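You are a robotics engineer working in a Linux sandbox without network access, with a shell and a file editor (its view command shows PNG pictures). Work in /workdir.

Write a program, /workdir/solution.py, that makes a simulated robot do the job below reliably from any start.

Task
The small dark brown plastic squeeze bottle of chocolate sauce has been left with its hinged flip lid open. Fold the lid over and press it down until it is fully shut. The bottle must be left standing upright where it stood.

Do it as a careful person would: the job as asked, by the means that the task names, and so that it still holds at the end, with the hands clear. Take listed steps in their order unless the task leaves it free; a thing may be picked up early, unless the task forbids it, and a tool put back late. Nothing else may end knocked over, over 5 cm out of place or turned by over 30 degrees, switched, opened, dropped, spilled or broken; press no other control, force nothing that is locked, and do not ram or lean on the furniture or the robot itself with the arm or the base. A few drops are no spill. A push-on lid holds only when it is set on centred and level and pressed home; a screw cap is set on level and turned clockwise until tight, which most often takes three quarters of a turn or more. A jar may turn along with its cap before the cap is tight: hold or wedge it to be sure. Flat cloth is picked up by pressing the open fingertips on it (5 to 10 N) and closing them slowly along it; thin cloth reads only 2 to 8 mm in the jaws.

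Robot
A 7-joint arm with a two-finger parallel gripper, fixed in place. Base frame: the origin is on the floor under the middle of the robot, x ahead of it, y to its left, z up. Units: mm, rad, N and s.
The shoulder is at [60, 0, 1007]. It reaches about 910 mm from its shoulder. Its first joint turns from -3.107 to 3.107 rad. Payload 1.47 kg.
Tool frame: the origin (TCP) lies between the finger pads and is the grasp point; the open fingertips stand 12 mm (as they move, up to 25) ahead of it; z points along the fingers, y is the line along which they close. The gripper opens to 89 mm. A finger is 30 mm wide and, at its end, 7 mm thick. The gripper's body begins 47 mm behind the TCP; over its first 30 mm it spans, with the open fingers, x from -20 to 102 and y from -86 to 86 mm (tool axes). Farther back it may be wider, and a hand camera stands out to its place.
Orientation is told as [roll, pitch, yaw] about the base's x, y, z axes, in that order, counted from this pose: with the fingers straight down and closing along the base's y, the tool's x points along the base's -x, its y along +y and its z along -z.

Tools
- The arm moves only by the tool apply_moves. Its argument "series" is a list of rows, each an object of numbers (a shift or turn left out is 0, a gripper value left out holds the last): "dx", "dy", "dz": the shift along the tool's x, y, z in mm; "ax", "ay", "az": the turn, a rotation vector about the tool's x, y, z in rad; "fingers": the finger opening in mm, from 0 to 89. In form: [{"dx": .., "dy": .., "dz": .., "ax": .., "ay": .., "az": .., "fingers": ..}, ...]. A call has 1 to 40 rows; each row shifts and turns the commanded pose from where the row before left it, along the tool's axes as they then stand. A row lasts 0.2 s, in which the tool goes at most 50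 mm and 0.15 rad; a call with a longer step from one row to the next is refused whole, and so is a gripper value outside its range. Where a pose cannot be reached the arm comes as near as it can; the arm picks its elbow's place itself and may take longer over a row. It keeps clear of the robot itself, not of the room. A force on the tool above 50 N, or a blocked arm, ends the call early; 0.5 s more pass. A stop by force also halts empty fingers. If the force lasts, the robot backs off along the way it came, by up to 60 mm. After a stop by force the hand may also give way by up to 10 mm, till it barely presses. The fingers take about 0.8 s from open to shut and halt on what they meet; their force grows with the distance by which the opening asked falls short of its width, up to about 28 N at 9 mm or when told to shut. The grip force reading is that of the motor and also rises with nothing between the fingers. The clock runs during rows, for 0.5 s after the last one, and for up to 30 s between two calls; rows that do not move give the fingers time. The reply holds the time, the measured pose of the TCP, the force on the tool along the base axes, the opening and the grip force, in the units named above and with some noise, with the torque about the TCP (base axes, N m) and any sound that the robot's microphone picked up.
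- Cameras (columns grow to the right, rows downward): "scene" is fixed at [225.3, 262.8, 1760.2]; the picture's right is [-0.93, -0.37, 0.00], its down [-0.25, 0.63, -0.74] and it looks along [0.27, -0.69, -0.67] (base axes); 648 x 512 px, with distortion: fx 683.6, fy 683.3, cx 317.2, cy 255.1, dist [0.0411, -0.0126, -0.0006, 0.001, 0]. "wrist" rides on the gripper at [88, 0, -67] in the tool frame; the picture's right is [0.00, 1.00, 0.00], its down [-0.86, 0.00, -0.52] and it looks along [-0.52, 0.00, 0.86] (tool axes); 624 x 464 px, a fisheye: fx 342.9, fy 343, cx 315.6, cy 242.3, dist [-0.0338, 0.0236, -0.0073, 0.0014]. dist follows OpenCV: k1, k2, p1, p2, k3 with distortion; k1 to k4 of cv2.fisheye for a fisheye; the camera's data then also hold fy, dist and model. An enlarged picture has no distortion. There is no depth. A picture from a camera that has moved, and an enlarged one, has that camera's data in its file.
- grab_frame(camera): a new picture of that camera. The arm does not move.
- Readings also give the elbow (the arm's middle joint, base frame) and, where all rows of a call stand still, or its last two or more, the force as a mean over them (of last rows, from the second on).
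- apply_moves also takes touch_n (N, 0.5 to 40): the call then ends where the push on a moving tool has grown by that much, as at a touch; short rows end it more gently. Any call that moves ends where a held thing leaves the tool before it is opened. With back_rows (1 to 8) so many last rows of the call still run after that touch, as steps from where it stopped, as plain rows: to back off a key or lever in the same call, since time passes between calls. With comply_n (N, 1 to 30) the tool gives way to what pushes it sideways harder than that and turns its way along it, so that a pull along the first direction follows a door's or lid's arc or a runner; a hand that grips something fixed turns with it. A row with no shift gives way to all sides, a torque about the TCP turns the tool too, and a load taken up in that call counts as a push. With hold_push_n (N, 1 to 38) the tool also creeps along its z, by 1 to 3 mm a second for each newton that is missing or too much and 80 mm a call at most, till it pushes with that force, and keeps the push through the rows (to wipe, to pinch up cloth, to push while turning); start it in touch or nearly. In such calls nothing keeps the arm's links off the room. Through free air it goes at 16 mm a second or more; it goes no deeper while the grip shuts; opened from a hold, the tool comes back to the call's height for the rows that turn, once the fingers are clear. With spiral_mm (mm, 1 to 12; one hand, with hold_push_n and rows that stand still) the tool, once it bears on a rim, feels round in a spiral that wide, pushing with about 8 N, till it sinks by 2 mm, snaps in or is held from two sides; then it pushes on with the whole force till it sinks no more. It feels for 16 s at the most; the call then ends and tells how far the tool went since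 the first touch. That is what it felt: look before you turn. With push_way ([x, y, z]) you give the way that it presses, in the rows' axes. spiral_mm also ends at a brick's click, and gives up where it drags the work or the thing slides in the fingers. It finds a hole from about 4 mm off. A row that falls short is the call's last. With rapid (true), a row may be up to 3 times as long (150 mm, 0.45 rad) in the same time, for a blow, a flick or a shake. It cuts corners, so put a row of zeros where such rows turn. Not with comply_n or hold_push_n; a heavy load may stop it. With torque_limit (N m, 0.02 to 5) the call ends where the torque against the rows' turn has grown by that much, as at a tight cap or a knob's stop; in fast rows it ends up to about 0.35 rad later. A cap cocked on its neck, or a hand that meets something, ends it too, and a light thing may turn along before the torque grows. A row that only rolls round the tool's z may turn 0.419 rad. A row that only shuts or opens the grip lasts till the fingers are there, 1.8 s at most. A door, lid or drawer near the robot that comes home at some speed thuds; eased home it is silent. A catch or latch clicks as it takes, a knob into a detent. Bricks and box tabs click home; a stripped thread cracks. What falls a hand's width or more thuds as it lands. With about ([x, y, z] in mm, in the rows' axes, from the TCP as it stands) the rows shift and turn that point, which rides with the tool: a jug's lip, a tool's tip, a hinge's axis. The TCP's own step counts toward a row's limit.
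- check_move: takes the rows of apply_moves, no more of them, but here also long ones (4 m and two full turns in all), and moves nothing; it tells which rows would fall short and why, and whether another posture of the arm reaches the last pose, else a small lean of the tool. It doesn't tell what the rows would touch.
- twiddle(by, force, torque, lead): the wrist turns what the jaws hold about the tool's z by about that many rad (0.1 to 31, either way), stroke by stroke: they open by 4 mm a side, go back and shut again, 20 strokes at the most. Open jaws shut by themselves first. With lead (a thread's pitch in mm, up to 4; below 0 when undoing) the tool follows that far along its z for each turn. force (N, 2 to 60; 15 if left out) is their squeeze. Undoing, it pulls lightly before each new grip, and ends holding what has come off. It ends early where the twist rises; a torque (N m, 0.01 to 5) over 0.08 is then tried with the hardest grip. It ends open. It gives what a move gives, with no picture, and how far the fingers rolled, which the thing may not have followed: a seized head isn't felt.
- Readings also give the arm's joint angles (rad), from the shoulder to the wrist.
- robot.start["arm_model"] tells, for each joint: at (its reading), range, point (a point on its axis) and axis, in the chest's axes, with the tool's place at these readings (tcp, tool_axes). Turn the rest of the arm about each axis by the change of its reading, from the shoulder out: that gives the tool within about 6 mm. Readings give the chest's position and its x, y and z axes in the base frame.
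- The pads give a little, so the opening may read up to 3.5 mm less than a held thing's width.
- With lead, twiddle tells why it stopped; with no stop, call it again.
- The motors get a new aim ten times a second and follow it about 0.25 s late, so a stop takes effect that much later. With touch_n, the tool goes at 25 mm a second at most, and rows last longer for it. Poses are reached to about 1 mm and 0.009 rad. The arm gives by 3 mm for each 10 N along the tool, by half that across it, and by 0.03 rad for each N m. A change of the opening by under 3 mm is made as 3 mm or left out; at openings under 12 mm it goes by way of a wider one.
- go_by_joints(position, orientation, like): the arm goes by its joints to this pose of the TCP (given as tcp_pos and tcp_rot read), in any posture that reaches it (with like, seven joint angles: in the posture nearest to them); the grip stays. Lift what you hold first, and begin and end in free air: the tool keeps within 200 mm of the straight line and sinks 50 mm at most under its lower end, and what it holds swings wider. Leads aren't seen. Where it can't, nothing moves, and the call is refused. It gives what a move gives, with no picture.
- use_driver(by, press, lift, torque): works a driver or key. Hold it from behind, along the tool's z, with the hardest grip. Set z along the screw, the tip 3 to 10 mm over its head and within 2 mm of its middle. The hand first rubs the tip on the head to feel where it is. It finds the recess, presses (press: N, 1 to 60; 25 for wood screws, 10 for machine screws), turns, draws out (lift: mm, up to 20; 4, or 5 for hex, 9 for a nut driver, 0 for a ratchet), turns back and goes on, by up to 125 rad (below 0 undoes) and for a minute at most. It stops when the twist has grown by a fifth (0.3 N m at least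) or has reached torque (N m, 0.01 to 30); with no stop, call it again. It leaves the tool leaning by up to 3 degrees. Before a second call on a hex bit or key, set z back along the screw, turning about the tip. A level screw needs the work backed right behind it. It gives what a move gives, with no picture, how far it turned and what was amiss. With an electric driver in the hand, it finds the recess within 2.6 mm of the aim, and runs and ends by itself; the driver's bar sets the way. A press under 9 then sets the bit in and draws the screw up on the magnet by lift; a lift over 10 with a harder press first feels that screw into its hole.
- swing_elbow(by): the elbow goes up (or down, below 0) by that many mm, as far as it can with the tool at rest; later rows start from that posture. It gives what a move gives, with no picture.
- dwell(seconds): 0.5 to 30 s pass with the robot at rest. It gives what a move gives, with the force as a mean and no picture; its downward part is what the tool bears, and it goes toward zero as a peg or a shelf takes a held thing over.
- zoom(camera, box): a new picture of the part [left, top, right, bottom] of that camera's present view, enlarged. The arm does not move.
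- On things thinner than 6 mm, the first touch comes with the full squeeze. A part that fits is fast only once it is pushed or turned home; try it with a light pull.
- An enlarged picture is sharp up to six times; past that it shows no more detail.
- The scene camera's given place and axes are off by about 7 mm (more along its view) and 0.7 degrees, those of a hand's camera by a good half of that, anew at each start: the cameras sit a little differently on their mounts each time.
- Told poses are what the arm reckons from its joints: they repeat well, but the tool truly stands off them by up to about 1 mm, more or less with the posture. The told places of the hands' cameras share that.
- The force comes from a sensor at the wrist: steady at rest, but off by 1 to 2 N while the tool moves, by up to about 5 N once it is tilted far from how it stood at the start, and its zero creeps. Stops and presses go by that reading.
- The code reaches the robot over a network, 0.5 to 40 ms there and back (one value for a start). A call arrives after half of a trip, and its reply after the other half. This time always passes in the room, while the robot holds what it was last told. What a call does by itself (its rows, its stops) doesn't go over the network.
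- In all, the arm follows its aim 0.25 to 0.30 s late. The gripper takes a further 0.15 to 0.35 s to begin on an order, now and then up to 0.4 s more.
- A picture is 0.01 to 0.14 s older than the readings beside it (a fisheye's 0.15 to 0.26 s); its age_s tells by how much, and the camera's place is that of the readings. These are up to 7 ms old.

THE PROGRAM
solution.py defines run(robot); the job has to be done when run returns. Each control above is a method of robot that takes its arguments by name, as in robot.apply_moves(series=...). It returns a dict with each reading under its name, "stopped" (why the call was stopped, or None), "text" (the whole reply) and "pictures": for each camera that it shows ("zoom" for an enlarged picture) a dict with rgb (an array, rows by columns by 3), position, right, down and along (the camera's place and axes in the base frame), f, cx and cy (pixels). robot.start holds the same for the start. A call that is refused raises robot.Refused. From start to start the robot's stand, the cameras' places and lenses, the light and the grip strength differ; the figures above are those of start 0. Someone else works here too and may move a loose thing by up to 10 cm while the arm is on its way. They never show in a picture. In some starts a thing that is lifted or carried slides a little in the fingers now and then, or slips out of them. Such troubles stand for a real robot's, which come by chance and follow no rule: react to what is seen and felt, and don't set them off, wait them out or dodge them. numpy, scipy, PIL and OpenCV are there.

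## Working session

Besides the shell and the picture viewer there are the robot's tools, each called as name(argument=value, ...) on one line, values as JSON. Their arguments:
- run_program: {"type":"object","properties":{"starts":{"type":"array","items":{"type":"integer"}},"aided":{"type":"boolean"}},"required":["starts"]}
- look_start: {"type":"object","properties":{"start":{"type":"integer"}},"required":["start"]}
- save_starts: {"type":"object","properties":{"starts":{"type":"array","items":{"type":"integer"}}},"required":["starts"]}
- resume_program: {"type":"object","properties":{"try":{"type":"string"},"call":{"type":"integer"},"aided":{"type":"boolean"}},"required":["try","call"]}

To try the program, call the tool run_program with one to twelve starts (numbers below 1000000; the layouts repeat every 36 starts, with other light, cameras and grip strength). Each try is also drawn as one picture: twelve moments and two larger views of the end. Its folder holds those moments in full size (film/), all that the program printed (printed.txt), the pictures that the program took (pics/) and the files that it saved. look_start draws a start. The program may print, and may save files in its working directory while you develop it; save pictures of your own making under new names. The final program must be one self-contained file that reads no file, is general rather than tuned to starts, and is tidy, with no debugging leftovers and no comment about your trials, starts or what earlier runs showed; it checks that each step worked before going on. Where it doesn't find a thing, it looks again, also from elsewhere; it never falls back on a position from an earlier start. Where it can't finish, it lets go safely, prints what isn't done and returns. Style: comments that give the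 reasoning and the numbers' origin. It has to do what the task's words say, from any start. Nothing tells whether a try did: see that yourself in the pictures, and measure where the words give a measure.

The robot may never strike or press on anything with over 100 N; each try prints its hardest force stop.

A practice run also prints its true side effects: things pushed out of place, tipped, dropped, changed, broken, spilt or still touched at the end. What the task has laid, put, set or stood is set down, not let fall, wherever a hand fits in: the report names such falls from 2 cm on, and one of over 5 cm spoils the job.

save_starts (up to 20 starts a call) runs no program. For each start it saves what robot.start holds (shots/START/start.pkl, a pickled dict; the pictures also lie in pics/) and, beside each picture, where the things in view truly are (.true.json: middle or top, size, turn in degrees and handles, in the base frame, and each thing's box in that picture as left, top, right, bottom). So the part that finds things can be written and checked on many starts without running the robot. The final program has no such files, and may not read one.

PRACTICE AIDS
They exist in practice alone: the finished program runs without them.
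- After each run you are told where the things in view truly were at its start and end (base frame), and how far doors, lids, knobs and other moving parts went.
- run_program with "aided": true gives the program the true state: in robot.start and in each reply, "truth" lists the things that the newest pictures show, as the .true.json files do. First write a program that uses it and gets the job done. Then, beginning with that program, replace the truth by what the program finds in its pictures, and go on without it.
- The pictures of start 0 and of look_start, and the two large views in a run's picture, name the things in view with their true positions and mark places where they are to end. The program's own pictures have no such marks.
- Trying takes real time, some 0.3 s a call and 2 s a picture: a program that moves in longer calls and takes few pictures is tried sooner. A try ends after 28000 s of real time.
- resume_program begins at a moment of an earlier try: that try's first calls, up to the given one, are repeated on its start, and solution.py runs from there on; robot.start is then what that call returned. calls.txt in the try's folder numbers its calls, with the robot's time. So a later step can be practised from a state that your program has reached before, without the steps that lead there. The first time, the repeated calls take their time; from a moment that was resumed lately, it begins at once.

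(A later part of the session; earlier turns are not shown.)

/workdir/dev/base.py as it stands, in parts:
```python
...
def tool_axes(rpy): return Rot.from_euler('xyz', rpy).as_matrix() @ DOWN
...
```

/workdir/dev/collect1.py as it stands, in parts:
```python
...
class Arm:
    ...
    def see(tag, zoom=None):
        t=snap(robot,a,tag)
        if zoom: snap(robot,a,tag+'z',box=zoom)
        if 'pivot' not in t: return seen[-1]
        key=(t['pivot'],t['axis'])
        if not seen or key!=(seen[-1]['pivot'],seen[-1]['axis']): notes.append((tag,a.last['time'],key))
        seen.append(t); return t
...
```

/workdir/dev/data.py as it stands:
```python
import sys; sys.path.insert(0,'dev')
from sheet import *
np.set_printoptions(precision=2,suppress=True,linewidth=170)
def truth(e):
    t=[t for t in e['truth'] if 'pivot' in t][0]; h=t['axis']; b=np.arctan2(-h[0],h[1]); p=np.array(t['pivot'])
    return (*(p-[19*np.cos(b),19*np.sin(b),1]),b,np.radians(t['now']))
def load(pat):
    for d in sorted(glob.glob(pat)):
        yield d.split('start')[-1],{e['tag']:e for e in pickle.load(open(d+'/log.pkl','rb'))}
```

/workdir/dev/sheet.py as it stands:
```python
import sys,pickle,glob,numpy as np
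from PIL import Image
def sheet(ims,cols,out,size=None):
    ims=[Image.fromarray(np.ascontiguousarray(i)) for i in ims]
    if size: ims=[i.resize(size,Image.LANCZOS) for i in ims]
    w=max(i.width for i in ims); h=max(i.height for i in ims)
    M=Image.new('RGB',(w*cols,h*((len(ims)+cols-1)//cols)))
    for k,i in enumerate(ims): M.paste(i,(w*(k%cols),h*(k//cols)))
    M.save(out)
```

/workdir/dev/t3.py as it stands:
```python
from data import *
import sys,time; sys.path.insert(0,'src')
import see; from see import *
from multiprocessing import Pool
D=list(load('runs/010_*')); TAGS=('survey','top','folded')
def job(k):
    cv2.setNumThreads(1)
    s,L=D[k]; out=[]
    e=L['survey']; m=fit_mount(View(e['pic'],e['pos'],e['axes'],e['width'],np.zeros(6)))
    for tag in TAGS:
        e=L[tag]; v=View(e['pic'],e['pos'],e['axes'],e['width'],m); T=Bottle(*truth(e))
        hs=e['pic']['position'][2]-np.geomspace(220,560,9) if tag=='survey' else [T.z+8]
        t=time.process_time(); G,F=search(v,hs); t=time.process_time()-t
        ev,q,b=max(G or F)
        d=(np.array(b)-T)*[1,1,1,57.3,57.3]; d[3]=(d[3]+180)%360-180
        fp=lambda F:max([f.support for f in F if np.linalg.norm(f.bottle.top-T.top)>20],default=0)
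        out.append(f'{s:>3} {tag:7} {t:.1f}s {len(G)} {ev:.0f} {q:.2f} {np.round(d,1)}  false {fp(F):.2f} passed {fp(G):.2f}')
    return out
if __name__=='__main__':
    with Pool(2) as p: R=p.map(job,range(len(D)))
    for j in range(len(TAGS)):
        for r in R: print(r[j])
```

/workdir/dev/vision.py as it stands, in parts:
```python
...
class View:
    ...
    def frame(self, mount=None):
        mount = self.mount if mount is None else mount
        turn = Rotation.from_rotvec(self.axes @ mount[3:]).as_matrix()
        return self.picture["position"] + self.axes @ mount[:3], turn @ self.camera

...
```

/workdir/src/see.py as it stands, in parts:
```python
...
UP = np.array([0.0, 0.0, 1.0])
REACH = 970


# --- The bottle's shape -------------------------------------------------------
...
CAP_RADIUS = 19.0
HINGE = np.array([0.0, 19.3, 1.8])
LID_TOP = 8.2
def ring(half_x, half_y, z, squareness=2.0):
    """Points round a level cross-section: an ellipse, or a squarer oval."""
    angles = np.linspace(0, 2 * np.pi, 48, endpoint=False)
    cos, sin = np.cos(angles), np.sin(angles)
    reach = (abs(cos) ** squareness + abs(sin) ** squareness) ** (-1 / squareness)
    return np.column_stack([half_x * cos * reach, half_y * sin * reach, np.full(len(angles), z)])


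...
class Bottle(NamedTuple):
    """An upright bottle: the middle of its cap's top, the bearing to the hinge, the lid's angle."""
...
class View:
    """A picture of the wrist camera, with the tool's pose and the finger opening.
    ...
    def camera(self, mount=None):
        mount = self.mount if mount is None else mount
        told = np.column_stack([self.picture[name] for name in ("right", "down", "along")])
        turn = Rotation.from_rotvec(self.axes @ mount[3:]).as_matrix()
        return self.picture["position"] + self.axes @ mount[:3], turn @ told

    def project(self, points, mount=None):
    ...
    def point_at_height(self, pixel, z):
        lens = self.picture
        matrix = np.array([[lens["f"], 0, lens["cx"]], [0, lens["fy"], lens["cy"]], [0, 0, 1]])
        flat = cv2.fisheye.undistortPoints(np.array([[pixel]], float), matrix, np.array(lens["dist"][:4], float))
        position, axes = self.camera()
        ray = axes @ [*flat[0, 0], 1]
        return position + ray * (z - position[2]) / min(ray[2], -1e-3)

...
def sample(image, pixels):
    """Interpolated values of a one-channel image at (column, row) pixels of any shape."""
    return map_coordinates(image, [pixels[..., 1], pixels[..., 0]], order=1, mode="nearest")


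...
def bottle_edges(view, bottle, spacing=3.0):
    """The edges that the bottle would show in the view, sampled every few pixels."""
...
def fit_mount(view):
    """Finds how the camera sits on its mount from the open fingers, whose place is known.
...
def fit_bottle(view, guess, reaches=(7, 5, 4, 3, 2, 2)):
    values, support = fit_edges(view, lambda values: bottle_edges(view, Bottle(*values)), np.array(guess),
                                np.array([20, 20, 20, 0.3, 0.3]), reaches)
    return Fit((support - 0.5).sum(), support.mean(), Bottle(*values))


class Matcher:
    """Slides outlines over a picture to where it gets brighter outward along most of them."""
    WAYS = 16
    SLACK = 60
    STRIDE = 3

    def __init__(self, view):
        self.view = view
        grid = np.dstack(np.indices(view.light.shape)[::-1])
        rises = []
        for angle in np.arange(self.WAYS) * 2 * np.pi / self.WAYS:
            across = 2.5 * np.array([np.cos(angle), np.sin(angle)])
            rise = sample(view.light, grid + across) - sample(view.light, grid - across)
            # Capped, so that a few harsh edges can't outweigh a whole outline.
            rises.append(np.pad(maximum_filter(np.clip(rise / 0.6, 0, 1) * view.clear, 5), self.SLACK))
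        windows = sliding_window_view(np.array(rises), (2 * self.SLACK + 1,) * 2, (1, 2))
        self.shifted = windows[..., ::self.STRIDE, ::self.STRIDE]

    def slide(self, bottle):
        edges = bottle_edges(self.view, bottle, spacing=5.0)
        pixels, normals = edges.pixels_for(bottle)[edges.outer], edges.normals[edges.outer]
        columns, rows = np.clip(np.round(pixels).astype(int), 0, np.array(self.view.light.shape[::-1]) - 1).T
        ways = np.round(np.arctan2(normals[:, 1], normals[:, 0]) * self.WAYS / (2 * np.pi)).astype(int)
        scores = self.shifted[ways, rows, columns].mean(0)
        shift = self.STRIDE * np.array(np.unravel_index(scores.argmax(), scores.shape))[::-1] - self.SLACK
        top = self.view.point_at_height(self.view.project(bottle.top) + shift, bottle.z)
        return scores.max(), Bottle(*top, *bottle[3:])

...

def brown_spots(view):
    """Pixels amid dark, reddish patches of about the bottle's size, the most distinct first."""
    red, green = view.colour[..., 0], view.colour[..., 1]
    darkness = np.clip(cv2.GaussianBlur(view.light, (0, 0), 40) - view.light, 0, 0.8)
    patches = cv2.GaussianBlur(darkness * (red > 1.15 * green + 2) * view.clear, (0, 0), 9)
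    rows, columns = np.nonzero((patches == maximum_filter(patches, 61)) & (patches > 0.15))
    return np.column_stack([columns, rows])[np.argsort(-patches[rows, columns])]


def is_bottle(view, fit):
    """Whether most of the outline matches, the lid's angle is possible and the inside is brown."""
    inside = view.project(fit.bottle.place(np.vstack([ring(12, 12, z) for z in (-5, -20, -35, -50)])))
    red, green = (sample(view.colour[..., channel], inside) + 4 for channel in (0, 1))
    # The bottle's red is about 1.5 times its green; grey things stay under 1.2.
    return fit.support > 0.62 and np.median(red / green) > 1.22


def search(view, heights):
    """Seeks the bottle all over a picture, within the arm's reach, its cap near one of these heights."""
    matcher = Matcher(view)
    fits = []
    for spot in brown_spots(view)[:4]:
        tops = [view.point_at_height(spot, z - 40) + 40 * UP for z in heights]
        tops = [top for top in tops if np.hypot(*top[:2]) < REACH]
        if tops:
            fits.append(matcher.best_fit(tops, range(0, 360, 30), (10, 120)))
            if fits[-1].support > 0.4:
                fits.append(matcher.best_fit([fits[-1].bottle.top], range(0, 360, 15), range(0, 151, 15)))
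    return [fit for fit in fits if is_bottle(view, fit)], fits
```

```bash
cd /workdir; python - <<'EOF'
s=open('src/see.py').read()
i=s.index('    def slide(self')
j=s.index('def brown_spots')
s=s[:i]+'''    def slide(self, bottle, spot):
        """The best score of the bottle's outline about a pixel, and the bottle moved there."""
        edges = bottle_edges(self.view, bottle, spacing=5.0)
        pixels, normals = edges.pixels_for(bottle)[edges.outer], edges.normals[edges.outer]
        shift = spot - pixels.mean(0)
        columns, rows = np.clip(np.round(pixels + shift).astype(int), 0, self.corner).T
        ways = np.round(np.arctan2(normals[:, 1], normals[:, 0]) * self.WAYS / (2 * np.pi)).astype(int)
        scores = self.shifted[ways, rows, columns].mean(0)
        shift += self.STRIDE * np.array(np.unravel_index(scores.argmax(), scores.shape))[::-1] - self.SLACK
        top = self.view.point_at_height(self.view.project(bottle.top) + shift, bottle.z)
        return scores.max(), Bottle(*top, *bottle[3:])

    def best_fit(self, spot, heights, bearings, openings):
        """For each height and lid angle, fits the two likeliest bearings; returns the best fit."""
        fits = []
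        for z, opening in itertools.product(heights, np.radians(openings)):
            top = self.view.point_at_height(spot, z)
            guesses = sorted(self.slide(Bottle(*top, bearing, opening), spot) for bearing in np.radians(bearings))
            # A long slide changes the perspective, hence the second one.
            fits += [fit_bottle(self.view, self.slide(guess, spot)[1]) for _, guess in guesses[-2:]]
        return max(fits)


'''+s[j:]
s=s.replace("SLACK = 60","SLACK = 48")
s=s.replace("""        self.view = view
        grid =""","""        self.view = view
        self.corner = np.array(view.light.shape[::-1]) - 1
        grid =""")
i=s.index('        tops = [view.point_at')
s=s[:i]+'''        near = [z for z in heights if np.hypot(*view.point_at_height(spot, z)[:2]) < REACH]
        if near:
            fits.append(matcher.best_fit(spot, near, range(0, 360, 30), (10, 120)))
            if fits[-1].support > 0.4:
                fits.append(matcher.best_fit(spot, [fits[-1].bottle.z], range(0, 360, 15), range(0, 151, 15)))
    return [fit for fit in fits if is_bottle(view, fit)], fits
'''
open('src/see.py','w').write(s)
EOF
time OMP_NUM_THREADS=1 OPENBLAS_NUM_THREADS=1 python dev/t3.py
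```

```text
  0 survey  6.9s 2 30 0.85 [-1.   0.3  2.7  0.8 -1. ]  false 0.50 passed 0.00
 10 survey  4.6s 2 26 0.80 [ 0.6  0.1 -1.8 -0.5 -0.8]  false 0.39 passed 0.00
 11 survey  5.0s 2 30 0.86 [-2.7  5.1  2.7  0.5 -2.6]  false 0.53 passed 0.00
 12 survey  5.0s 2 20 0.76 [-0.3  1.8 -3.  -0.5  0.3]  false 0.61 passed 0.00
 13 survey  6.9s 2 24 0.81 [-2.4  3.   3.2  0.6 -1.8]  false 0.61 passed 0.00
 14 survey  7.1s 2 23 0.79 [-0.6  1.6  2.4  0.9 -0.8]  false 0.73 passed 0.00
  4 survey  4.0s 2 13 0.67 [ 0.6  1.7  2.4  2.4 -3.6]  false 0.33 passed 0.00
  5 survey  5.1s 2 31 0.87 [-3.8  4.2  4.4  0.6 -3.1]  false 0.43 passed 0.00
  6 survey  4.0s 2 29 0.85 [ 2.3  1.7  0.9  1.6 -1.7]  false 0.40 passed 0.00
  7 survey  7.0s 2 22 0.78 [ 1.5  0.3 -2.  -0.1  0.1]  false 0.74 passed 0.00
  8 survey  6.9s 2 22 0.77 [-1.3  5.1  3.1  1.1 -2.5]  false 0.51 passed 0.00
  9 survey  7.6s 2 21 0.76 [-2.2  4.7  3.5  0.5 -2.7]  false 0.67 passed 0.00
  0 top     2.6s 2 60 0.95 [-0.1 -1.  -2.8  0.2  0.4]  false 0.29 passed 0.00
 10 top     2.8s 2 60 0.92 [ 0.3  0.5 -1.   0.3 -0.6]  false 0.29 passed 0.00
 11 top     2.4s 2 58 0.92 [-1.   0.3 -1.2 -0.  -0.3]  false 0.24 passed 0.00
 12 top     2.3s 2 56 0.93 [-0.3  1.1 -2.2 -0.3 -0.5]  false 0.25 passed 0.00
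 13 top     2.8s 2 55 0.90 [-1.  -0.1 -2.1 -0.1  0.1]  false 0.18 passed 0.00
 14 top     2.5s 2 58 0.95 [ 0.1 -0.2 -1.9  0.1  0.6]  false 0.33 passed 0.00
  4 top     2.6s 2 51 0.88 [ 0.5 -0.4 -1.1  0.2  0.5]  false 0.33 passed 0.00
  5 top     2.9s 2 58 0.95 [-0.4  0.7 -0.7 -0.3  0.1]  false 0.25 passed 0.00
  6 top     2.3s 2 53 0.90 [ 1.2  0.7 -1.7  0.6  0.1]  false 0.23 passed 0.00
  7 top     2.7s 2 57 0.95 [ 0.5 -0.1 -1.   0.2 -0.3]  false 0.23 passed 0.00
  8 top     2.6s 2 54 0.90 [ 0.4  0.9 -0.8  0.1 -0.1]  false 0.31 passed 0.00
  9 top     2.5s 2 60 0.95 [ 0.4  1.  -2.2 -0.3  0.2]  false 0.29 passed 0.00
  0 folded  2.7s 2 31 0.84 [-0.3 -1.7 -1.7 -0.1  4.1]  false 0.28 passed 0.00
 10 folded  2.5s 2 34 0.87 [ 0.3 -0.2 -0.9 -0.1  1.2]  false 0.29 passed 0.00
 11 folded  2.4s 2 30 0.84 [-0.7  0.7 -0.8 -0.1 -2. ]  false 0.31 passed 0.00
 12 folded  3.4s 4 31 0.84 [ 0.   0.7 -1.8  0.3 -0.1]  false 0.26 passed 0.00
 13 folded  2.0s 2 32 0.86 [-1.2 -0.5 -1.2 -0.   1.3]  false 0.32 passed 0.00
 14 folded  2.5s 2 34 0.89 [ 0.7 -0.9 -1.1 -0.   5.5]  false 0.30 passed 0.00
  4 folded  2.6s 2 32 0.84 [ 0.7 -0.8 -1.2 -0.4  2.5]  false 0.20 passed 0.00
  5 folded  2.7s 2 30 0.84 [-0.9  0.5 -1.7  0.2  3.2]  false 0.23 passed 0.00
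  6 folded  2.4s 2 32 0.84 [ 1.1  0.1 -1.9 -0.4  1.7]  false 0.18 passed 0.00
  7 folded  2.7s 2 32 0.85 [ 0.6 -0.1 -0.7 -0.5  0.9]  false 0.21 passed 0.00
  8 folded  2.5s 2 33 0.86 [ 0.2  0.5 -0.9 -0.5 -0.2]  false 0.31 passed 0.00
  9 folded  3.8s 4 32 0.86 [-0.1  1.  -1.8  0.3  1.1]  false 0.25 passed 0.00
real	1m14.085s
user	2m13.292s
sys	0m1.164s
```

```bash
cd /workdir; python - <<'EOF'
import pickle,glob,numpy as np,sys
sys.path.insert(0,'dev')
from base import tool_axes
np.set_printoptions(precision=2,suppress=True,linewidth=170)
rows=[]
for f in sorted(glob.glob('shots/*/start.pkl')):
    s=pickle.load(open(f,'rb')); p=s['pictures']['wrist']; R=tool_axes(s['tcp_rot'])
    rows.append([*s['tcp_pos'],*s['tcp_rot'],s['grip_width'],*(R.T@(np.array(p['position'])-s['tcp_pos'])),*(R.T@p['along']),p['f'],*s['chest position']])
rows=np.array(rows); print(len(rows)); print(rows.min(0)); print(rows.max(0)); print(type(p['position']),p.keys(),p['rgb'].shape, s.keys())
print(s['arm_model'])
EOF
cat > solution.py <<'EOF'
import numpy as np
from scipy.spatial.transform import Rotation as Rot
DOWN = np.diag([-1.0, 1.0, -1.0])
def lean(az,t): return Rot.from_euler('yz',[-t,az]).as_matrix()@np.diag([1.,-1,-1])
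def run(robot):
    r=robot.go_by_joints(position=[510,0,1300], orientation=Rot.from_matrix(lean(0,np.radians(50))@DOWN).as_euler('xyz').tolist(), like=[0,-0.4,0,1.8,0,0.8,0])
    p0=np.array(r['tcp_pos']); R0=Rot.from_euler('xyz',r['tcp_rot']).as_matrix()@DOWN
    CAM=np.array([88,0,-67.]); VIEW=np.array([-0.5168,0,0.8561])
    def check(poses):
        p,R=p0,R0; rows=[]
        for q,Q in poses:
            rows.append(dict(zip(('dx','dy','dz','ax','ay','az'),map(float,(*(R.T@(q-p)),*Rot.from_matrix(R.T@Q).as_rotvec())))));p,R=q,Q
        return robot.check_move(series=rows)
    shown=set()
    for L in (30,40,50):
      for c in ((770,-250),(740,-320),(670,-350),(520,-150),(620,-50),(520,-250)):
        out=''
        for az in (-30,0,30):
            c3=np.array([*c,1066.]); R=lean(np.radians(az),np.radians(L)); S=lean(np.radians(az),np.radians(70))
            r=check([(c3-R@(CAM+200*VIEW),R),(c3+[0,0,30],R),(c3-R@(CAM+200*VIEW),R),(c3-S@(CAM+200*VIEW),S)])
            t=r['text']; k=t[:12]
            if k not in shown and len(shown)<3: shown.add(k); print(list(r),t[:500])
            out+=' | '+t[:28].replace('\n',' ')
        print(L,c,out)
EOF
```

```text
36
[ 166.7  -394.5  1212.7    -0.     -0.     -0.     88.7    85.5    -0.57  -67.8    -0.52   -0.      0.85  342.9    -0.2    -0.3  1006.8 ]
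[ 456.3   167.6  1322.4     0.01    0.      0.01   89.     88.      0.7   -66.1    -0.52    0.      0.86  342.9     0.2     0.2  1007.2 ]
<class 'numpy.ndarray'> dict_keys(['position', 'right', 'down', 'along', 'f', 'cx', 'cy', 'fy', 'dist', 'model', 'age_s', 'rgb']) (464, 624, 3) dict_keys(['stopped', 'text', 'time', 'tcp_pos', 'tcp_rot', 'ft_force', 'ft_torque', 'grip_width', 'grip_force', 'joint angles', 'elbow', 'chest position', 'chest axes', 'pictures', 'arm_model'])
{'at': [1.1397, -0.48206, -0.33423, 1.51407, -0.17558, 2.08043, -2.38709], 'range': [[-3.05433, 3.05433], [-2.02458, 2.05949], [-3.05433, 3.05433], [-0.05236, 3.15905], [-3.05433, 3.05433], [-1.65806, 3.10669], [-3.05433, 3.05433]], 'point': [[60.0, 0.0, 0.0], [60.0, 0.0, 0.0], [3.2, -123.4, 259.6], [37.2, -90.7, 282.6], [237.1, 79.0, 516.2], [237.1, 79.0, 516.2], [292.5, 131.0, 419.2]], 'axis': [[0.0, 0.0, 1.0], [-0.9085, 0.4179, 0.0], [-0.1937, -0.4212, 0.886], [-0.7368, 0.6588, 0.1521], [0.6357, 0.5985, 0.4875], [-0.6852, 0.7283, -0.0005], [0.0, -0.0007, -1.0]], 'slides': [False, False, False, False, False, False, False], 'tcp': [292.5, 130.9, 269.4], 'tool_axes': [[-1.0, -0.0004, 0.0], [-0.0004, 1.0, -0.0007], [0.0, -0.0007, -1.0]]}
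```

run_program(starts=[1], aided=true)

```text
start 1: the program ran to its end; ended at 5 s after 55 calls; force stops 0; side effects: none; picture: runs/012_start1/film.png
truly, at the start (base frame, mm): chocolate sauce bottle flip lid middle [670.0, -219.0, 1083.0], turned to 120.0 degrees (shut 0.0, open 150.0)
truly, at the end (base frame, mm): chocolate sauce bottle flip lid middle [670.0, -219.0, 1083.0], turned to 120.0 degrees (shut 0.0, open 150.0); chocolate sauce bottle middle [670.0, -250.0, 983.0], turned 0.0 degrees
truly, parts that move: chocolate sauce bottle flip lid turns from 0 (shut) to 150 (open) degrees: 120 at the start, 120 to 120 on the way, 120 at the end
['stopped', 'text', 'every row is in reach', 'truth', 'pictures'] every row is in reach
['stopped', 'text', 'would fall short', 'truth', 'pictures'] would fall short: row 1, 2, 3 (row 1: the arm is stretched; short by 36.0 mm and 0.052 rad; another posture of the arm reaches the last pose)
30 (770, -250)  | every row is in reach | every row is in reach | would fall short: row 1, 2, 
30 (740, -320)  | every row is in reach | every row is in reach | would fall short: row 1, 2, 
30 (670, -350)  | every row is in reach | every row is in reach | would fall short: row 1, 2, 
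30 (520, -150)  | every row is in reach | every row is in reach | every row is in reach
30 (620, -50)  | every row is in reach | every row is in reach | every row is in reach
30 (520, -250)  | every row is in reach | every row is in reach | every row is in reach
40 (770, -250)  | every row is in reach | every row is in reach | every row is in reach
40 (740, -320)  | every row is in reach | every row is in reach | would fall short: row 1, 2, 
40 (670, -350)  | every row is in reach | every row is in reach | every row is in reach
40 (520, -150)  | every row is in reach | every row is in reach | every row is in reach
40 (620, -50)  | every row is in reach | every row is in reach | every row is in reach
40 (520, -250)  | every row is in reach | every row is in reach | every row is in reach
50 (770, -250)  | every row is in reach | every row is in reach | every row is in reach
50 (740, -320)  | every row is in reach | every row is in reach | every row is in reach
50 (670, -350)  | every row is in reach | every row is in reach | every row is in reach
50 (520, -150)  | every row is in reach | every row is in reach | every row is in reach
50 (620, -50)  | every row is in reach | every row is in reach | every row is in reach
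50 (520, -250)  | every row is in reach | every row is in reach | every row is in reach
```

```bash
cd /workdir; python - <<'EOF'
s=open('src/see.py').read()
i=s.index('def is_bottle(view')
s=s[:i]+'''def search(view, heights):
    """Fits that may be the bottle, from all over a picture, its cap near one of these heights."""
    matcher = Matcher(view)
    fits = []
    for spot in brown_spots(view)[:4]:
        near = [z for z in heights if np.hypot(*view.point_at_height(spot, z)[:2]) < REACH]
        if near:
            fits.append(matcher.best_fit(spot, near, range(0, 360, 30), (10, 120)))
            if fits[-1].support > 0.4:
                fits.append(matcher.best_fit(spot, [fits[-1].bottle.z], range(0, 360, 15), range(0, 151, 15)))
    return [fit for fit in fits if fit.support > MIN_SUPPORT]


def is_brown(view, bottle):
    """Whether the bottle's upper half has its colour: red at about 1.6 times green."""
    inside = view.project(bottle.place(np.vstack([ring(12, 12, z) for z in (-5, -20, -35, -50)])))
    red, green = (sample(view.colour[..., channel], inside) + 4 for channel in (0, 1))
    return np.mean((red > 1.2 * green) & (red < 2.2 * green)) > 0.6
'''
s=s.replace("REACH = 970\n","REACH = 970\nMIN_SUPPORT = 0.55\n")
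open('src/see.py','w').write(s)
EOF
cat > src/act.py <<'EOF'


# --- The arm ------------------------------------------------------------------

# The tool's axes at roll, pitch and yaw zero.
TOOL_AT_ZERO = np.diag([-1.0, 1.0, -1.0])
FULLY_OPEN = 89
# About the height at which the hand starts: well over what stands on the counter.
CLEAR_HEIGHT = 1300.0


class Setback(Exception):
    """A step didn't go as planned."""


def leaning(heading, lean):
    """Tool axes with the fingers leaning from straight down toward a heading, the camera uppermost."""
    return Rotation.from_euler("yz", [-lean, heading]).as_matrix() @ np.diag([1.0, -1.0, -1.0])


class Hand:
    """The gripper and its camera, moved in the base frame."""

    def __init__(self, robot):
        self.robot, self.reading = robot, robot.start
        self.mount = np.zeros(6)
        self.clicked = False
        picture = robot.start["pictures"]["wrist"]
        self.camera = self.axes.T @ (picture["position"] - self.tcp)
        self.gaze = self.axes.T @ picture["along"]

    @property
    def tcp(self):
        return np.array(self.reading["tcp_pos"], float)

    @property
    def axes(self):
        return Rotation.from_euler("xyz", self.reading["tcp_rot"]).as_matrix() @ TOOL_AT_ZERO

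    @property
    def lift(self):
        """The upward force on the tool, with the sensor's offset."""
        return self.reading.get("mean force", self.reading["ft_force"])[2]

    def apply(self, rows, **options):
        self.reading = self.robot.apply_moves(series=rows, **options)
        self.clicked |= "click" in self.reading["text"]

    def follow(self, path, axes=None, step=40.0, **options):
        """Goes through the points at `step` mm a row; tells whether nothing stopped it."""
        place, now = self.tcp, self.axes
        axes = now if axes is None else axes
        rows = []
        for point in np.atleast_2d(path):
            turn = Rotation.from_matrix(now.T @ axes).as_rotvec()
            count = int(max(np.linalg.norm(point - place) / step, np.linalg.norm(turn) / 0.13)) + 1
            for _ in range(count):
                values = np.append(now.T @ (point - place), turn) / count
                rows.append(dict(zip(("dx", "dy", "dz", "ax", "ay", "az"), values.tolist())))
                now = now @ Rotation.from_rotvec(turn / count).as_matrix()
            place = point
        # Two still rows let the arm catch up, and give the force as a mean.
        rows += [{"dx": 0.0}] * 2
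        for first in range(0, len(rows), 40):
            self.apply(rows[first:first + 40], **options)
            if self.reading["stopped"]:
                return False
        return True

    def move(self, path, axes, **options):
        """Follows a path that should be free, and makes sure that the hand got to its end."""
        if not self.follow(path, axes, **options):
            raise Setback("the hand met something on its way")
        off_by = np.linalg.norm(self.tcp - np.atleast_2d(path)[-1])
        if off_by > 3 or Rotation.from_matrix(self.axes.T @ axes).magnitude() > 0.04:
            raise Setback("the arm can't reach the bottle")

    def set_fingers(self, opening):
        if abs(self.reading["grip_width"] - opening) > 3:
            self.apply([{"fingers": opening}, {"dx": 0.0}, {"dx": 0.0}])
        if abs(self.reading["grip_width"] - opening) > 3:
            raise Setback("the fingers don't get to the opening asked")

    def rise(self):
        if self.tcp[2] < CLEAR_HEIGHT - 100:
            self.follow([*self.tcp[:2], CLEAR_HEIGHT - 50], step=20.0)

    def go_to_lookout(self, heading):
        """Takes the camera to where it sees the counter from its near edge to beyond the arm's reach."""
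        self.rise()
        place = [60 + 450 * np.cos(heading), 450 * np.sin(heading), CLEAR_HEIGHT]
        turn = Rotation.from_matrix(leaning(heading, np.radians(50)) @ TOOL_AT_ZERO).as_euler("xyz")
        # Elbow up and the wrist unflipped: from here all later poses are reached in straight lines.
        self.reading = self.robot.go_by_joints(position=np.array(place).tolist(), orientation=turn.tolist(),
                                               like=[float(heading), -0.4, 0, 1.8, 0, 0.8, 0])
        self.follow(self.tcp)

    def aim(self, target, axes, distance):
        """Puts the target in the middle of the camera's picture, that far away."""
        self.move(target - axes @ (self.camera + distance * self.gaze), axes)

    def view_of(self, picture):
        return View(picture, self.tcp, self.axes, self.reading["grip_width"], self.mount)

    def look(self):
        """A picture past the open fingers, which also tell how the camera sits."""
        self.set_fingers(FULLY_OPEN)
        view = self.view_of(self.robot.grab_frame(camera="wrist")["pictures"]["wrist"])
        self.mount = view.mount = fit_mount(view)
        return view

    def magnify(self, middle, half_size):
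        corners = np.append(middle - half_size, middle + half_size).round().astype(int)
        return self.view_of(self.robot.zoom(camera="wrist", box=corners.tolist())["pictures"]["zoom"])


# --- The job ------------------------------------------------------------------

# With the fingers straight down the arm wouldn't reach far across the counter.
WORK_LEAN = np.radians(40)
# The lowest corner of the leaning fingertips, in the tool's axes; shutting takes them forward.
OPEN_CORNER = np.array([-15.0, 0.0, 12.0])
SHUT_CORNER = np.array([-15.0, 0.0, 23.0])
# The lid turns freely down to its catch, which it meets about 6 degrees short of shut.
FOLDED = np.radians(18)
PRESSABLE = np.radians(40)
SHUT = np.radians(2.8)
# Above the 1 to 2 N by which the force reading wanders while the tool moves.
TOUCH = 4.0
# Just under the push at which the arm counts as blocked.
MAX_PRESS = 37.0


def along_hinge(bottle, lean):
    """Tool axes with the fingers closing across the hinge and pointing away from the robot."""
    way = bottle.axes[:, 0] * np.sign(bottle.axes[:, 0] @ bottle.top)
    return leaning(np.arctan2(way[1], way[0]), lean)


def sightings(hand):
    """Yields where the bottle seems to be, from one lookout after another."""
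    for heading in np.radians([0, -30, 30, -65, 65]):
        hand.go_to_lookout(heading)
        view = hand.look()
        # The counter's height is unknown: try caps 22 to 56 cm under the camera, 12 % apart.
        fits = search(view, view.camera()[0][2] - np.geomspace(220, 560, 9))
        fits = [fit for fit in fits if is_brown(view, fit.bottle)]
        if fits:
            yield max(fits).bottle


def locate(hand, last_seen):
    """Looks down on the bottle, wherever it stands now. None if it is nowhere to be seen upright."""
    for guess in itertools.chain([last_seen] if last_seen else [], sightings(hand)):
        # The second viewpoint shifts any glare off the lid.
        for lean, distance in ((WORK_LEAN, 200), (np.radians(55), 240)):
            hand.aim(guess.top, along_hinge(guess, lean), distance)
            fits = search(hand.look(), [guess.z])
            if fits:
                return max(fits).bottle
    return None


def confirm(view, bottle):
    """Measures the bottle anew just before it is touched, since someone may have moved it."""
    fit = fit_bottle(view, bottle, reaches=(14, 10, 7, 5, 3, 2, 2))
    if fit.support < MIN_SUPPORT or np.linalg.norm(fit.bottle.top - bottle.top) > 7:
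        raise Setback("the bottle isn't where it was seen")
    return fit.bottle


def push_point(bottle, opening):
    """Where the finger's corner is when its pad bears on the back of the lid at this angle.

    It stays 11 mm short of the lid's front edge: below that edge while the lid leans
    outward, and on the lid's face once it leans over the cap.
    """
    lid = bottle._replace(opening=opening)
    if opening > np.pi / 2:
        return lid.place(np.array([0, -CAP_RADIUS, LID_TOP]), on_lid=True) - 11 * UP
    return lid.place(np.array([0, 11 - CAP_RADIUS, LID_TOP]), on_lid=True)


def fold(hand, bottle):
    """Straddles the cap with the open hand and lays the lid over with the flat of one pad.

    Half a newton sideways would tip the bottle, so the pad follows the lid's own arc,
    slowly, and leaves the catch to a push from above.
    """
    axes = along_hinge(bottle, WORK_LEAN)
    outward = bottle.axes[:, 1]
    corner = axes @ OPEN_CORNER + outward * hand.reading["grip_width"] / 2
    behind = push_point(bottle, bottle.opening) + 14 * outward - corner
    hand.move([*behind[:2], hand.tcp[2]], axes)
    hand.move(behind, axes, step=5.0, touch_n=TOUCH)
    bottle = confirm(hand.look(), bottle)
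    arc = [push_point(bottle, opening) - corner for opening in np.linspace(bottle.opening, FOLDED, 10)]
    hand.move(arc, axes, step=3.0, touch_n=TOUCH)
    hand.move(hand.tcp + 40 * UP, axes, step=15.0)
    bottle = locate(hand, bottle)
    if bottle is None or bottle.opening > PRESSABLE:
        raise Setback("the lid didn't fold over")
    return bottle


def press(hand, bottle, lever):
    """Presses straight down on the lid, `lever` mm from the hinge, till its catch clicks."""
    axes = along_hinge(bottle, WORK_LEAN)
    # From the cap's frame to the TCP that puts the shut fingertips on the shut lid.
    spot, corner = np.array([0, HINGE[1] - lever, LID_TOP]), axes @ SHUT_CORNER
    hand.move(bottle.place(spot) - corner + 35 * UP, axes, step=20.0)
    bottle = confirm(hand.look(), bottle)
    home = bottle.place(spot) - corner
    hand.set_fingers(0)
    hand.move(home + 25 * UP, axes, step=5.0)
    unloaded, hand.clicked = hand.lift, False
    hand.follow(home - 6 * UP, step=2.5, touch_n=TOUCH)
    # Each step adds a few newtons, so the catch gets no more force than it needs.
    for _ in range(20):
        if hand.clicked or hand.lift - unloaded > MAX_PRESS or hand.tcp[2] < home[2] - 5:
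            break
        if not hand.follow(hand.tcp - 3 * UP, step=1.6):
            break
    pressed = hand.clicked or hand.lift - unloaded > MAX_PRESS / 2
    if hand.clicked and hand.lift - unloaded < MAX_PRESS / 2:
        hand.follow(hand.tcp - 3 * UP, step=1.6)
    hand.follow(hand.tcp + 50 * UP, step=8.0)
    if not pressed:
        raise Setback("the fingers missed the lid")
    return bottle


def check_shut(hand, bottle):
    """Looks along the hinge, where a lid that only rests on its catch shows as tilted."""
    hand.set_fingers(FULLY_OPEN)
    hand.aim(bottle.top, along_hinge(bottle, np.radians(70)), 200)
    view = hand.look()
    bottle = confirm(view, bottle._replace(opening=0.0))
    close_up = hand.magnify(view.project(bottle.top), 80)
    if fit_bottle(close_up, bottle, reaches=(12, 8, 6, 4, 3, 3)).bottle.opening > SHUT:
        raise Setback("the lid is not fully shut")


def run(robot):
    hand = Hand(robot)
    bottle = None
    # Nearer the lid's front the catch takes less force, but the bottle stands less firmly.
    levers = itertools.cycle((26, 31))
    for _ in range(6):
        try:
            bottle = locate(hand, bottle)
            if bottle is None:
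                problem = "no upright bottle of chocolate sauce is to be seen"
                break
            if bottle.opening > PRESSABLE:
                bottle = fold(hand, bottle)
            bottle = press(hand, bottle, next(levers))
            check_shut(hand, bottle)
            print("Done: the lid is shut and the bottle stands upright.")
            return
        except (Setback, robot.Refused) as setback:
            problem = setback
            print(f"Setback: {setback}.")
        finally:
            hand.rise()
    print(f"Not done, the lid may still be open: {problem}.")
EOF
cat > src/harness.py <<'EOF'


# ---- development harness ----
import pickle
LOG=[]
_run=run
def _truth(r):
    t=[t for t in (r.get('truth') or []) if 'pivot' in t]
    if not t: return None
    t=t[0]; h=t['axis']; b=np.arctan2(-h[0],h[1]); p=np.array(t['pivot'])
    return np.array((*(p-[19*np.cos(b),19*np.sin(b),1]),b,np.radians(t['now'])))
class Spy:
    def __init__(s,r): s.r=r; s.start=r.start; s.Refused=r.Refused; s.truth=None; s.raw=None; s.moves=[]
    def __getattr__(s,n):
        def f(**k):
            r=getattr(s.r,n)(**k)
            if n in('grab_frame','zoom'):
                s.truth=_truth(r); s.raw=r.get('truth')
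            else: s.moves.append((r['time'],r['tcp_pos'],r.get('mean force',r['ft_force']),r['stopped'],'click' in r['text']))
            return r
        return f
_view_of=Hand.view_of
def view_of(self,picture):
    import inspect
    names=[f.function for f in inspect.stack()[1:4]]
    LOG.append(dict(tag=names[1]+('z' if names[0]=='magnify' else ''),pic=picture,pos=self.tcp,axes=self.axes,width=self.reading['grip_width'],truth=self.robot.raw))
    return _view_of(self,picture)
Hand.view_of=view_of
NOTES=[]
def note(tag,fit):
    T=SPY.truth
    if fit is None: NOTES.append(f'{tag}:none'); return
    d=(np.array(fit.bottle)-(T if T is not None else 0))*[1,1,1,57.3,57.3]; d[3]=(d[3]+180)%360-180
    NOTES.append(f"{tag} {fit.support:.2f} [{' '.join(f'{x:.1f}' for x in d)}]"+(f'@{np.degrees(T[4]):.1f}' if T is not None else ''))
_search=search; _fit=fit_bottle; DEPTH=[0]
def search(view,heights):
    DEPTH[0]+=1; f=_search(view,heights); DEPTH[0]-=1; note(LOG[-1]['tag'][:5],max(f) if f else None); return f
def fit_bottle(view,guess,**k):
    f=_fit(view,guess,**k)
    if not DEPTH[0]: note(LOG[-1]['tag'][:5]+LOG[-1]['tag'][-1:]*('model' not in view.picture),f)
    return f
def prepare(robot): pass
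def run(robot):
    global SPY
    SPY=Spy(robot)
    try:
        prepare(SPY); _run(SPY)
    finally:
        pickle.dump(LOG,open('log.pkl','wb')); pickle.dump(SPY.moves,open('moves.pkl','wb'))
        print(' | '.join(NOTES))
EOF
cat > src/h_catch.py <<'EOF'
_press=press
def press(hand,bottle,lever):
    axes = along_hinge(bottle, WORK_LEAN)
    spot, corner = np.array([0, HINGE[1] - lever, LID_TOP]), axes @ SHUT_CORNER
    home=bottle.place(spot)-corner
    hand.move(home + 35 * UP, axes, step=20.0); hand.set_fingers(0); hand.move(home+12*UP,axes,step=5.)
    u=hand.lift
    for i in range(14):
        hand.follow(hand.tcp-1*UP,step=1.1)
        if hand.lift-u>1.2: break
    NOTES.append(f'touch at {hand.tcp[2]-home[2]:.1f} {hand.clicked}')
    hand.follow(hand.tcp+50*UP,step=8.)
    try: check_shut(hand,bottle)
    except Setback as e: NOTES.append(str(e))
    bottle=locate(hand,bottle)
    return _press(hand,bottle,lever)
EOF
cat src/see.py src/act.py src/harness.py src/h_catch.py > solution.py; python -c "import ast;ast.parse(open('solution.py').read())"
```

```text
(no output)
```

run_program(starts=[15,16,17], aided=true)

```text
start 15: the program ran to its end; ended at 86 s after 49 calls; force stops 0; side effects: none; picture: runs/013_start15/film.png
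truly, at the start (base frame, mm): chocolate sauce bottle flip lid middle [670.0, -169.0, 1083.0], turned to 120.0 degrees (shut 0.0, open 150.0); chocolate sauce bottle middle [670.0, -200.0, 983.0], turned 0.0 degrees
truly, at the end (base frame, mm): chocolate sauce bottle flip lid middle [670.0, -201.0, 1071.0], turned to -0.0 degrees (shut 0.0, open 150.0); chocolate sauce bottle middle [670.0, -200.0, 983.0], turned 0.0 degrees; sponge middle [800.0, -400.0, 916.0]
truly, parts that move: chocolate sauce bottle flip lid turns from 0 (shut) to 150 (open) degrees: 120 at the start, -0 to 120 on the way, -0 at the end
Done: the lid is shut and the bottle stands upright.
sight 0.80 [1.8 1.5 0.3 -0.3 -0.8]@120.0 | locat 0.81 [1.0 0.1 -0.9 1.1 -0.2]@120.0 | fold 0.90 [0.4 0.1 -0.9 0.6 -0.5]@120.0 | locat 0.77 [0.1 -0.6 0.3 -0.3 2.6]@12.9 | touch at 4.0 False | check 0.86 [0.4 0.1 -0.5 0.5 0.3]@5.5 | checkz 0.61 [-0.7 -0.1 0.6 0.6 -0.5]@5.5 | the lid is not fully shut | locat 0.76 [0.6 0.6 2.8 1.3 -4.5]@5.5 | press 0.91 [0.6 -0.1 -0.5 -0.2 4.4]@5.5 | check 0.87 [0.8 -0.0 -0.2 0.5 0.3]@-0.0 | checkz 0.60 [-0.3 -0.5 0.9 0.2 -0.3]@-0.0

start 16: the program ran to its end; ended at 89 s after 50 calls; force stops 0; side effects: none; picture: runs/013_start16/film.png
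truly, at the start (base frame, mm): chocolate sauce bottle flip lid middle [670.0, -219.0, 1083.0], turned to 120.0 degrees (shut 0.0, open 150.0)
truly, at the end (base frame, mm): chocolate sauce bottle flip lid middle [670.0, -251.0, 1071.0], turned to -0.0 degrees (shut 0.0, open 150.0); chocolate sauce bottle middle [670.0, -250.0, 983.0], turned 0.0 degrees; sponge middle [800.0, -450.0, 916.0]
truly, parts that move: chocolate sauce bottle flip lid turns from 0 (shut) to 150 (open) degrees: 120 at the start, -0 to 120 on the way, -0 at the end
Done: the lid is shut and the bottle stands upright.
sight 0.88 [0.6 2.3 3.4 1.4 -1.7]@120.0 | locat 0.89 [1.0 0.4 -0.6 0.6 0.2]@120.0 | fold 0.86 [0.4 -0.3 -0.1 0.4 -0.2]@120.0 | locat 0.79 [0.5 -0.4 1.1 -0.7 3.5]@16.3 | touch at 3.6 False | check 0.90 [0.8 -0.5 0.7 0.4 -0.5]@5.5 | checkz 0.60 [-0.8 -0.7 1.7 0.2 -0.1]@5.5 | the lid is not fully shut | locat 0.82 [0.7 -0.3 0.1 -0.7 8.3]@5.5 | press 0.91 [0.9 -0.6 -0.9 0.3 8.6]@5.5 | check 0.89 [1.4 -0.2 -0.2 0.0 0.4]@-0.0 | checkz 0.62 [-0.1 -0.5 1.1 -0.2 0.1]@-0.0

start 17: the program ran to its end; ended at 83 s after 46 calls; force stops 0; side effects: none; picture: runs/013_start17/film.png
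truly, at the start (base frame, mm): chocolate sauce bottle flip lid middle [620.0, -119.0, 1083.0], turned to 120.0 degrees (shut 0.0, open 150.0)
truly, at the end (base frame, mm): chocolate sauce bottle flip lid middle [620.0, -151.0, 1071.0], turned to 0.0 degrees (shut 0.0, open 150.0); chocolate sauce bottle middle [620.0, -150.0, 983.0], turned 0.0 degrees; sponge middle [750.0, -350.0, 916.0]
truly, parts that move: chocolate sauce bottle flip lid turns from 0 (shut) to 150 (open) degrees: 120 at the start, 0 to 120 on the way, 0 at the end
Done: the lid is shut and the bottle stands upright.
sight 0.78 [1.9 -1.1 -1.0 0.4 0.7]@120.0 | locat 0.85 [0.5 -0.4 0.1 0.4 -0.1]@120.0 | fold 0.96 [0.3 -0.4 -0.5 0.6 0.1]@120.0 | locat 0.76 [0.2 -0.0 0.8 0.7 1.5]@16.4 | touch at 3.2 False | check 0.92 [0.9 -0.5 0.1 0.3 0.2]@5.3 | checkz 0.58 [-0.6 -0.7 1.3 0.4 -0.1]@5.3 | the lid is not fully shut | locat 0.80 [0.4 -0.7 -2.3 -2.4 13.8]@5.3 | press 0.89 [0.5 -0.9 -0.3 0.2 6.3]@5.3 | check 0.92 [0.9 -0.5 0.4 0.7 -0.2]@0.0 | checkz 0.63 [-0.5 -0.5 1.4 -0.1 0.2]@0.0
```

View /workdir/runs/013_start15/film.png

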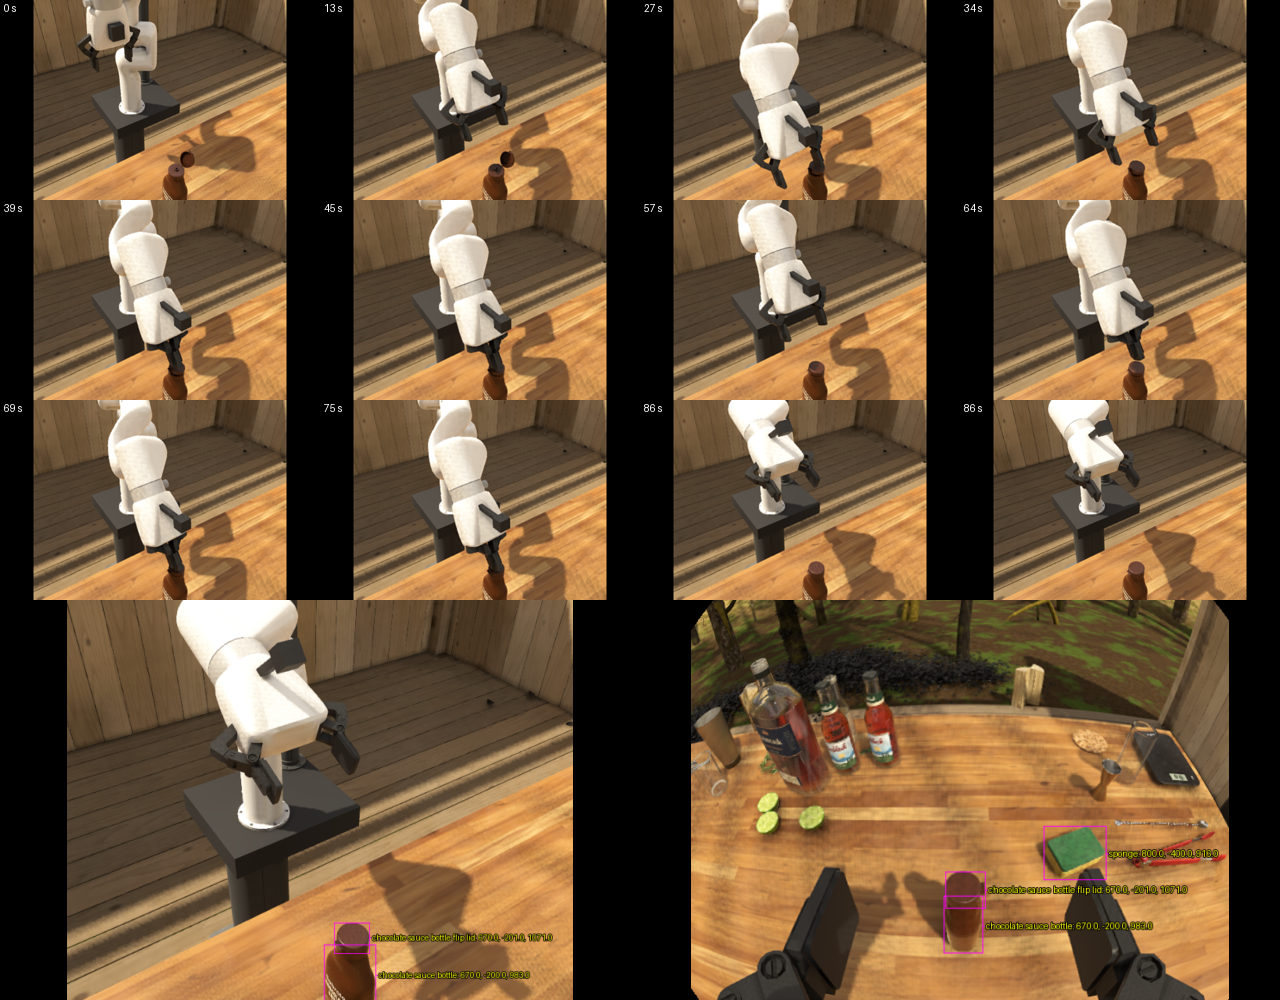

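```bash
cd /workdir; python - <<'EOF'
import pickle,glob
for d in sorted(glob.glob('runs/013_*'))[:2]:
    M=pickle.load(open(d+'/moves.pkl','rb')); print(d)
    for m in M[:8]+M[-16:]: print('  ',m)
EOF
cat > dev/v3.py <<'EOF'
from data import *
ims=[]
for d in sys.argv[1:]:
    L=pickle.load(open(d+'/log.pkl','rb')); print([e['tag'] for e in L])
    ims+=[e['pic']['rgb'] for e in L]
sheet(ims,4,'/tmp/a.png',(468,348))
EOF
python dev/v3.py runs/013_start15
```

```text
runs/013_start15
   (3.6, [510.0, -0.2, 1299.6], [-0.5, 0.5, 1.2], None, False)
   (4.8, [510.1, -0.3, 1299.6], [-0.59, 0.55, 1.23], None, False)
   (13.0, [617.1, -198.3, 1157.3], [-0.11, 0.44, 1.18], None, False)
   (18.0, [674.6, -185.6, 1157.0], [-0.27, 0.27, 0.9], None, False)
   (21.1, [673.8, -187.0, 1105.2], [-0.78, 0.66, 1.12], None, False)
   (27.4, [675.4, -248.6, 1099.7], [-0.69, 0.41, 1.16], None, False)
   (28.9, [675.5, -249.3, 1140.3], [-0.45, 0.49, 1.1], None, False)
   (30.3, [616.7, -200.2, 1155.1], [-1.37, 0.57, 1.21], None, False)
   (57.0, [616.8, -200.3, 1156.9], [-0.63, 0.44, 1.14], None, False)
   (61.3, [667.1, -205.6, 1138.6], [-0.41, 0.54, 1.19], None, False)
   (63.7, [667.0, -205.7, 1138.6], [-0.57, 0.55, 1.13], None, False)
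   (65.2, [667.6, -207.3, 1126.5], [-0.68, 0.45, 1.38], None, False)
   (68.1, [666.5, -207.0, 1105.8], [-0.6, 0.8, 2.6], "stopped in row 12: the force on the tool changed by as much as was asked; the commanded pose now lies on the row's line, as far along as the tool got", False)
   (69.4, [666.4, -207.1, 1105.5], [-0.52, 0.76, 4.89], None, False)
   (70.8, [666.5, -207.1, 1105.2], [-1.03, 1.08, 7.71], None, False)
   (72.1, [666.4, -207.5, 1105.0], [-1.4, 1.2, 9.83], None, False)
   (73.4, [666.3, -207.2, 1104.8], [-1.55, 1.1, 12.27], None, False)
   (74.8, [665.9, -207.6, 1104.5], [-0.94, 1.28, 15.17], None, False)
   (76.1, [666.1, -207.8, 1102.8], [-2.12, 1.27, 17.02], None, True)
   (77.5, [665.9, -207.7, 1102.7], [-0.73, 1.24, 19.18], None, False)
   (79.8, [667.7, -207.2, 1134.5], [-0.61, 0.36, 1.38], None, False)
   (82.0, [667.7, -207.1, 1134.3], [-0.57, 0.19, 1.34], None, False)
   (83.9, [578.9, -200.1, 1117.9], [-1.14, 0.64, 1.58], None, False)
   (86.4, [579.6, -199.6, 1249.1], [-0.57, 0.69, 2.08], None, False)
runs/013_start16
   (3.4, [510.1, 0.1, 1299.5], [-0.1, 0.3, 0.1], None, False)
   (4.6, [510.1, 0.2, 1299.8], [-0.28, 0.16, 0.24], None, False)
   (12.1, [616.8, -249.4, 1159.6], [0.02, -0.39, 0.08], None, False)
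   (17.5, [674.8, -235.6, 1159.1], [0.0, 0.04, 0.42], None, False)
   (20.7, [674.7, -235.5, 1104.0], [-0.4, 0.13, 0.22], None, False)
   (27.2, [674.6, -300.2, 1101.3], [-0.26, 0.08, 0.28], None, False)
   (28.8, [674.3, -300.2, 1141.9], [-0.26, 0.19, 0.18], None, False)
   (30.2, [617.5, -250.5, 1155.9], [-0.83, 0.52, 0.12], None, False)
   (59.4, [617.1, -249.8, 1157.8], [-0.27, 0.19, 0.29], None, False)
   (63.2, [667.7, -257.0, 1136.7], [0.17, 0.04, 0.46], None, False)
   (65.6, [667.6, -257.0, 1136.7], [-0.1, 0.21, 0.49], None, False)
   (67.2, [667.3, -257.3, 1125.4], [-0.25, 0.1, 0.45], None, False)
   (70.0, [667.3, -257.5, 1106.0], [0.1, 0.2, 1.7], "stopped in row 11: the force on the tool changed by as much as was asked; the commanded pose now lies on the row's line, as far along as the tool got", False)
   (71.4, [667.2, -257.5, 1105.7], [-0.03, 0.37, 4.2], None, False)
   (72.8, [667.2, -257.7, 1105.7], [-0.41, 0.73, 7.0], None, False)
   (74.2, [667.1, -257.6, 1105.5], [-0.45, 0.72, 9.58], None, False)
   (75.6, [667.2, -258.6, 1105.2], [-0.58, 0.98, 11.75], None, False)
   (77.0, [667.0, -258.6, 1105.0], [-0.43, 1.14, 14.38], None, False)
   (78.4, [667.0, -259.0, 1104.9], [-0.58, 1.27, 17.23], None, False)
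   (79.8, [666.7, -258.4, 1103.0], [-1.43, 1.35, 19.12], None, True)
   (82.2, [667.3, -257.2, 1135.2], [-0.1, 0.3, 0.38], None, False)
   (84.4, [667.7, -257.8, 1135.0], [-0.15, 0.31, 0.33], None, False)
   (86.4, [579.7, -251.2, 1116.3], [-0.41, 0.56, 0.5], None, False)
   (88.9, [579.3, -250.7, 1250.3], [-0.28, 0.58, 0.66], None, False)
['sightings', 'locate', 'fold', 'locate', 'check_shut', 'check_shutz', 'locate', 'press', 'check_shut', 'check_shutz']
```

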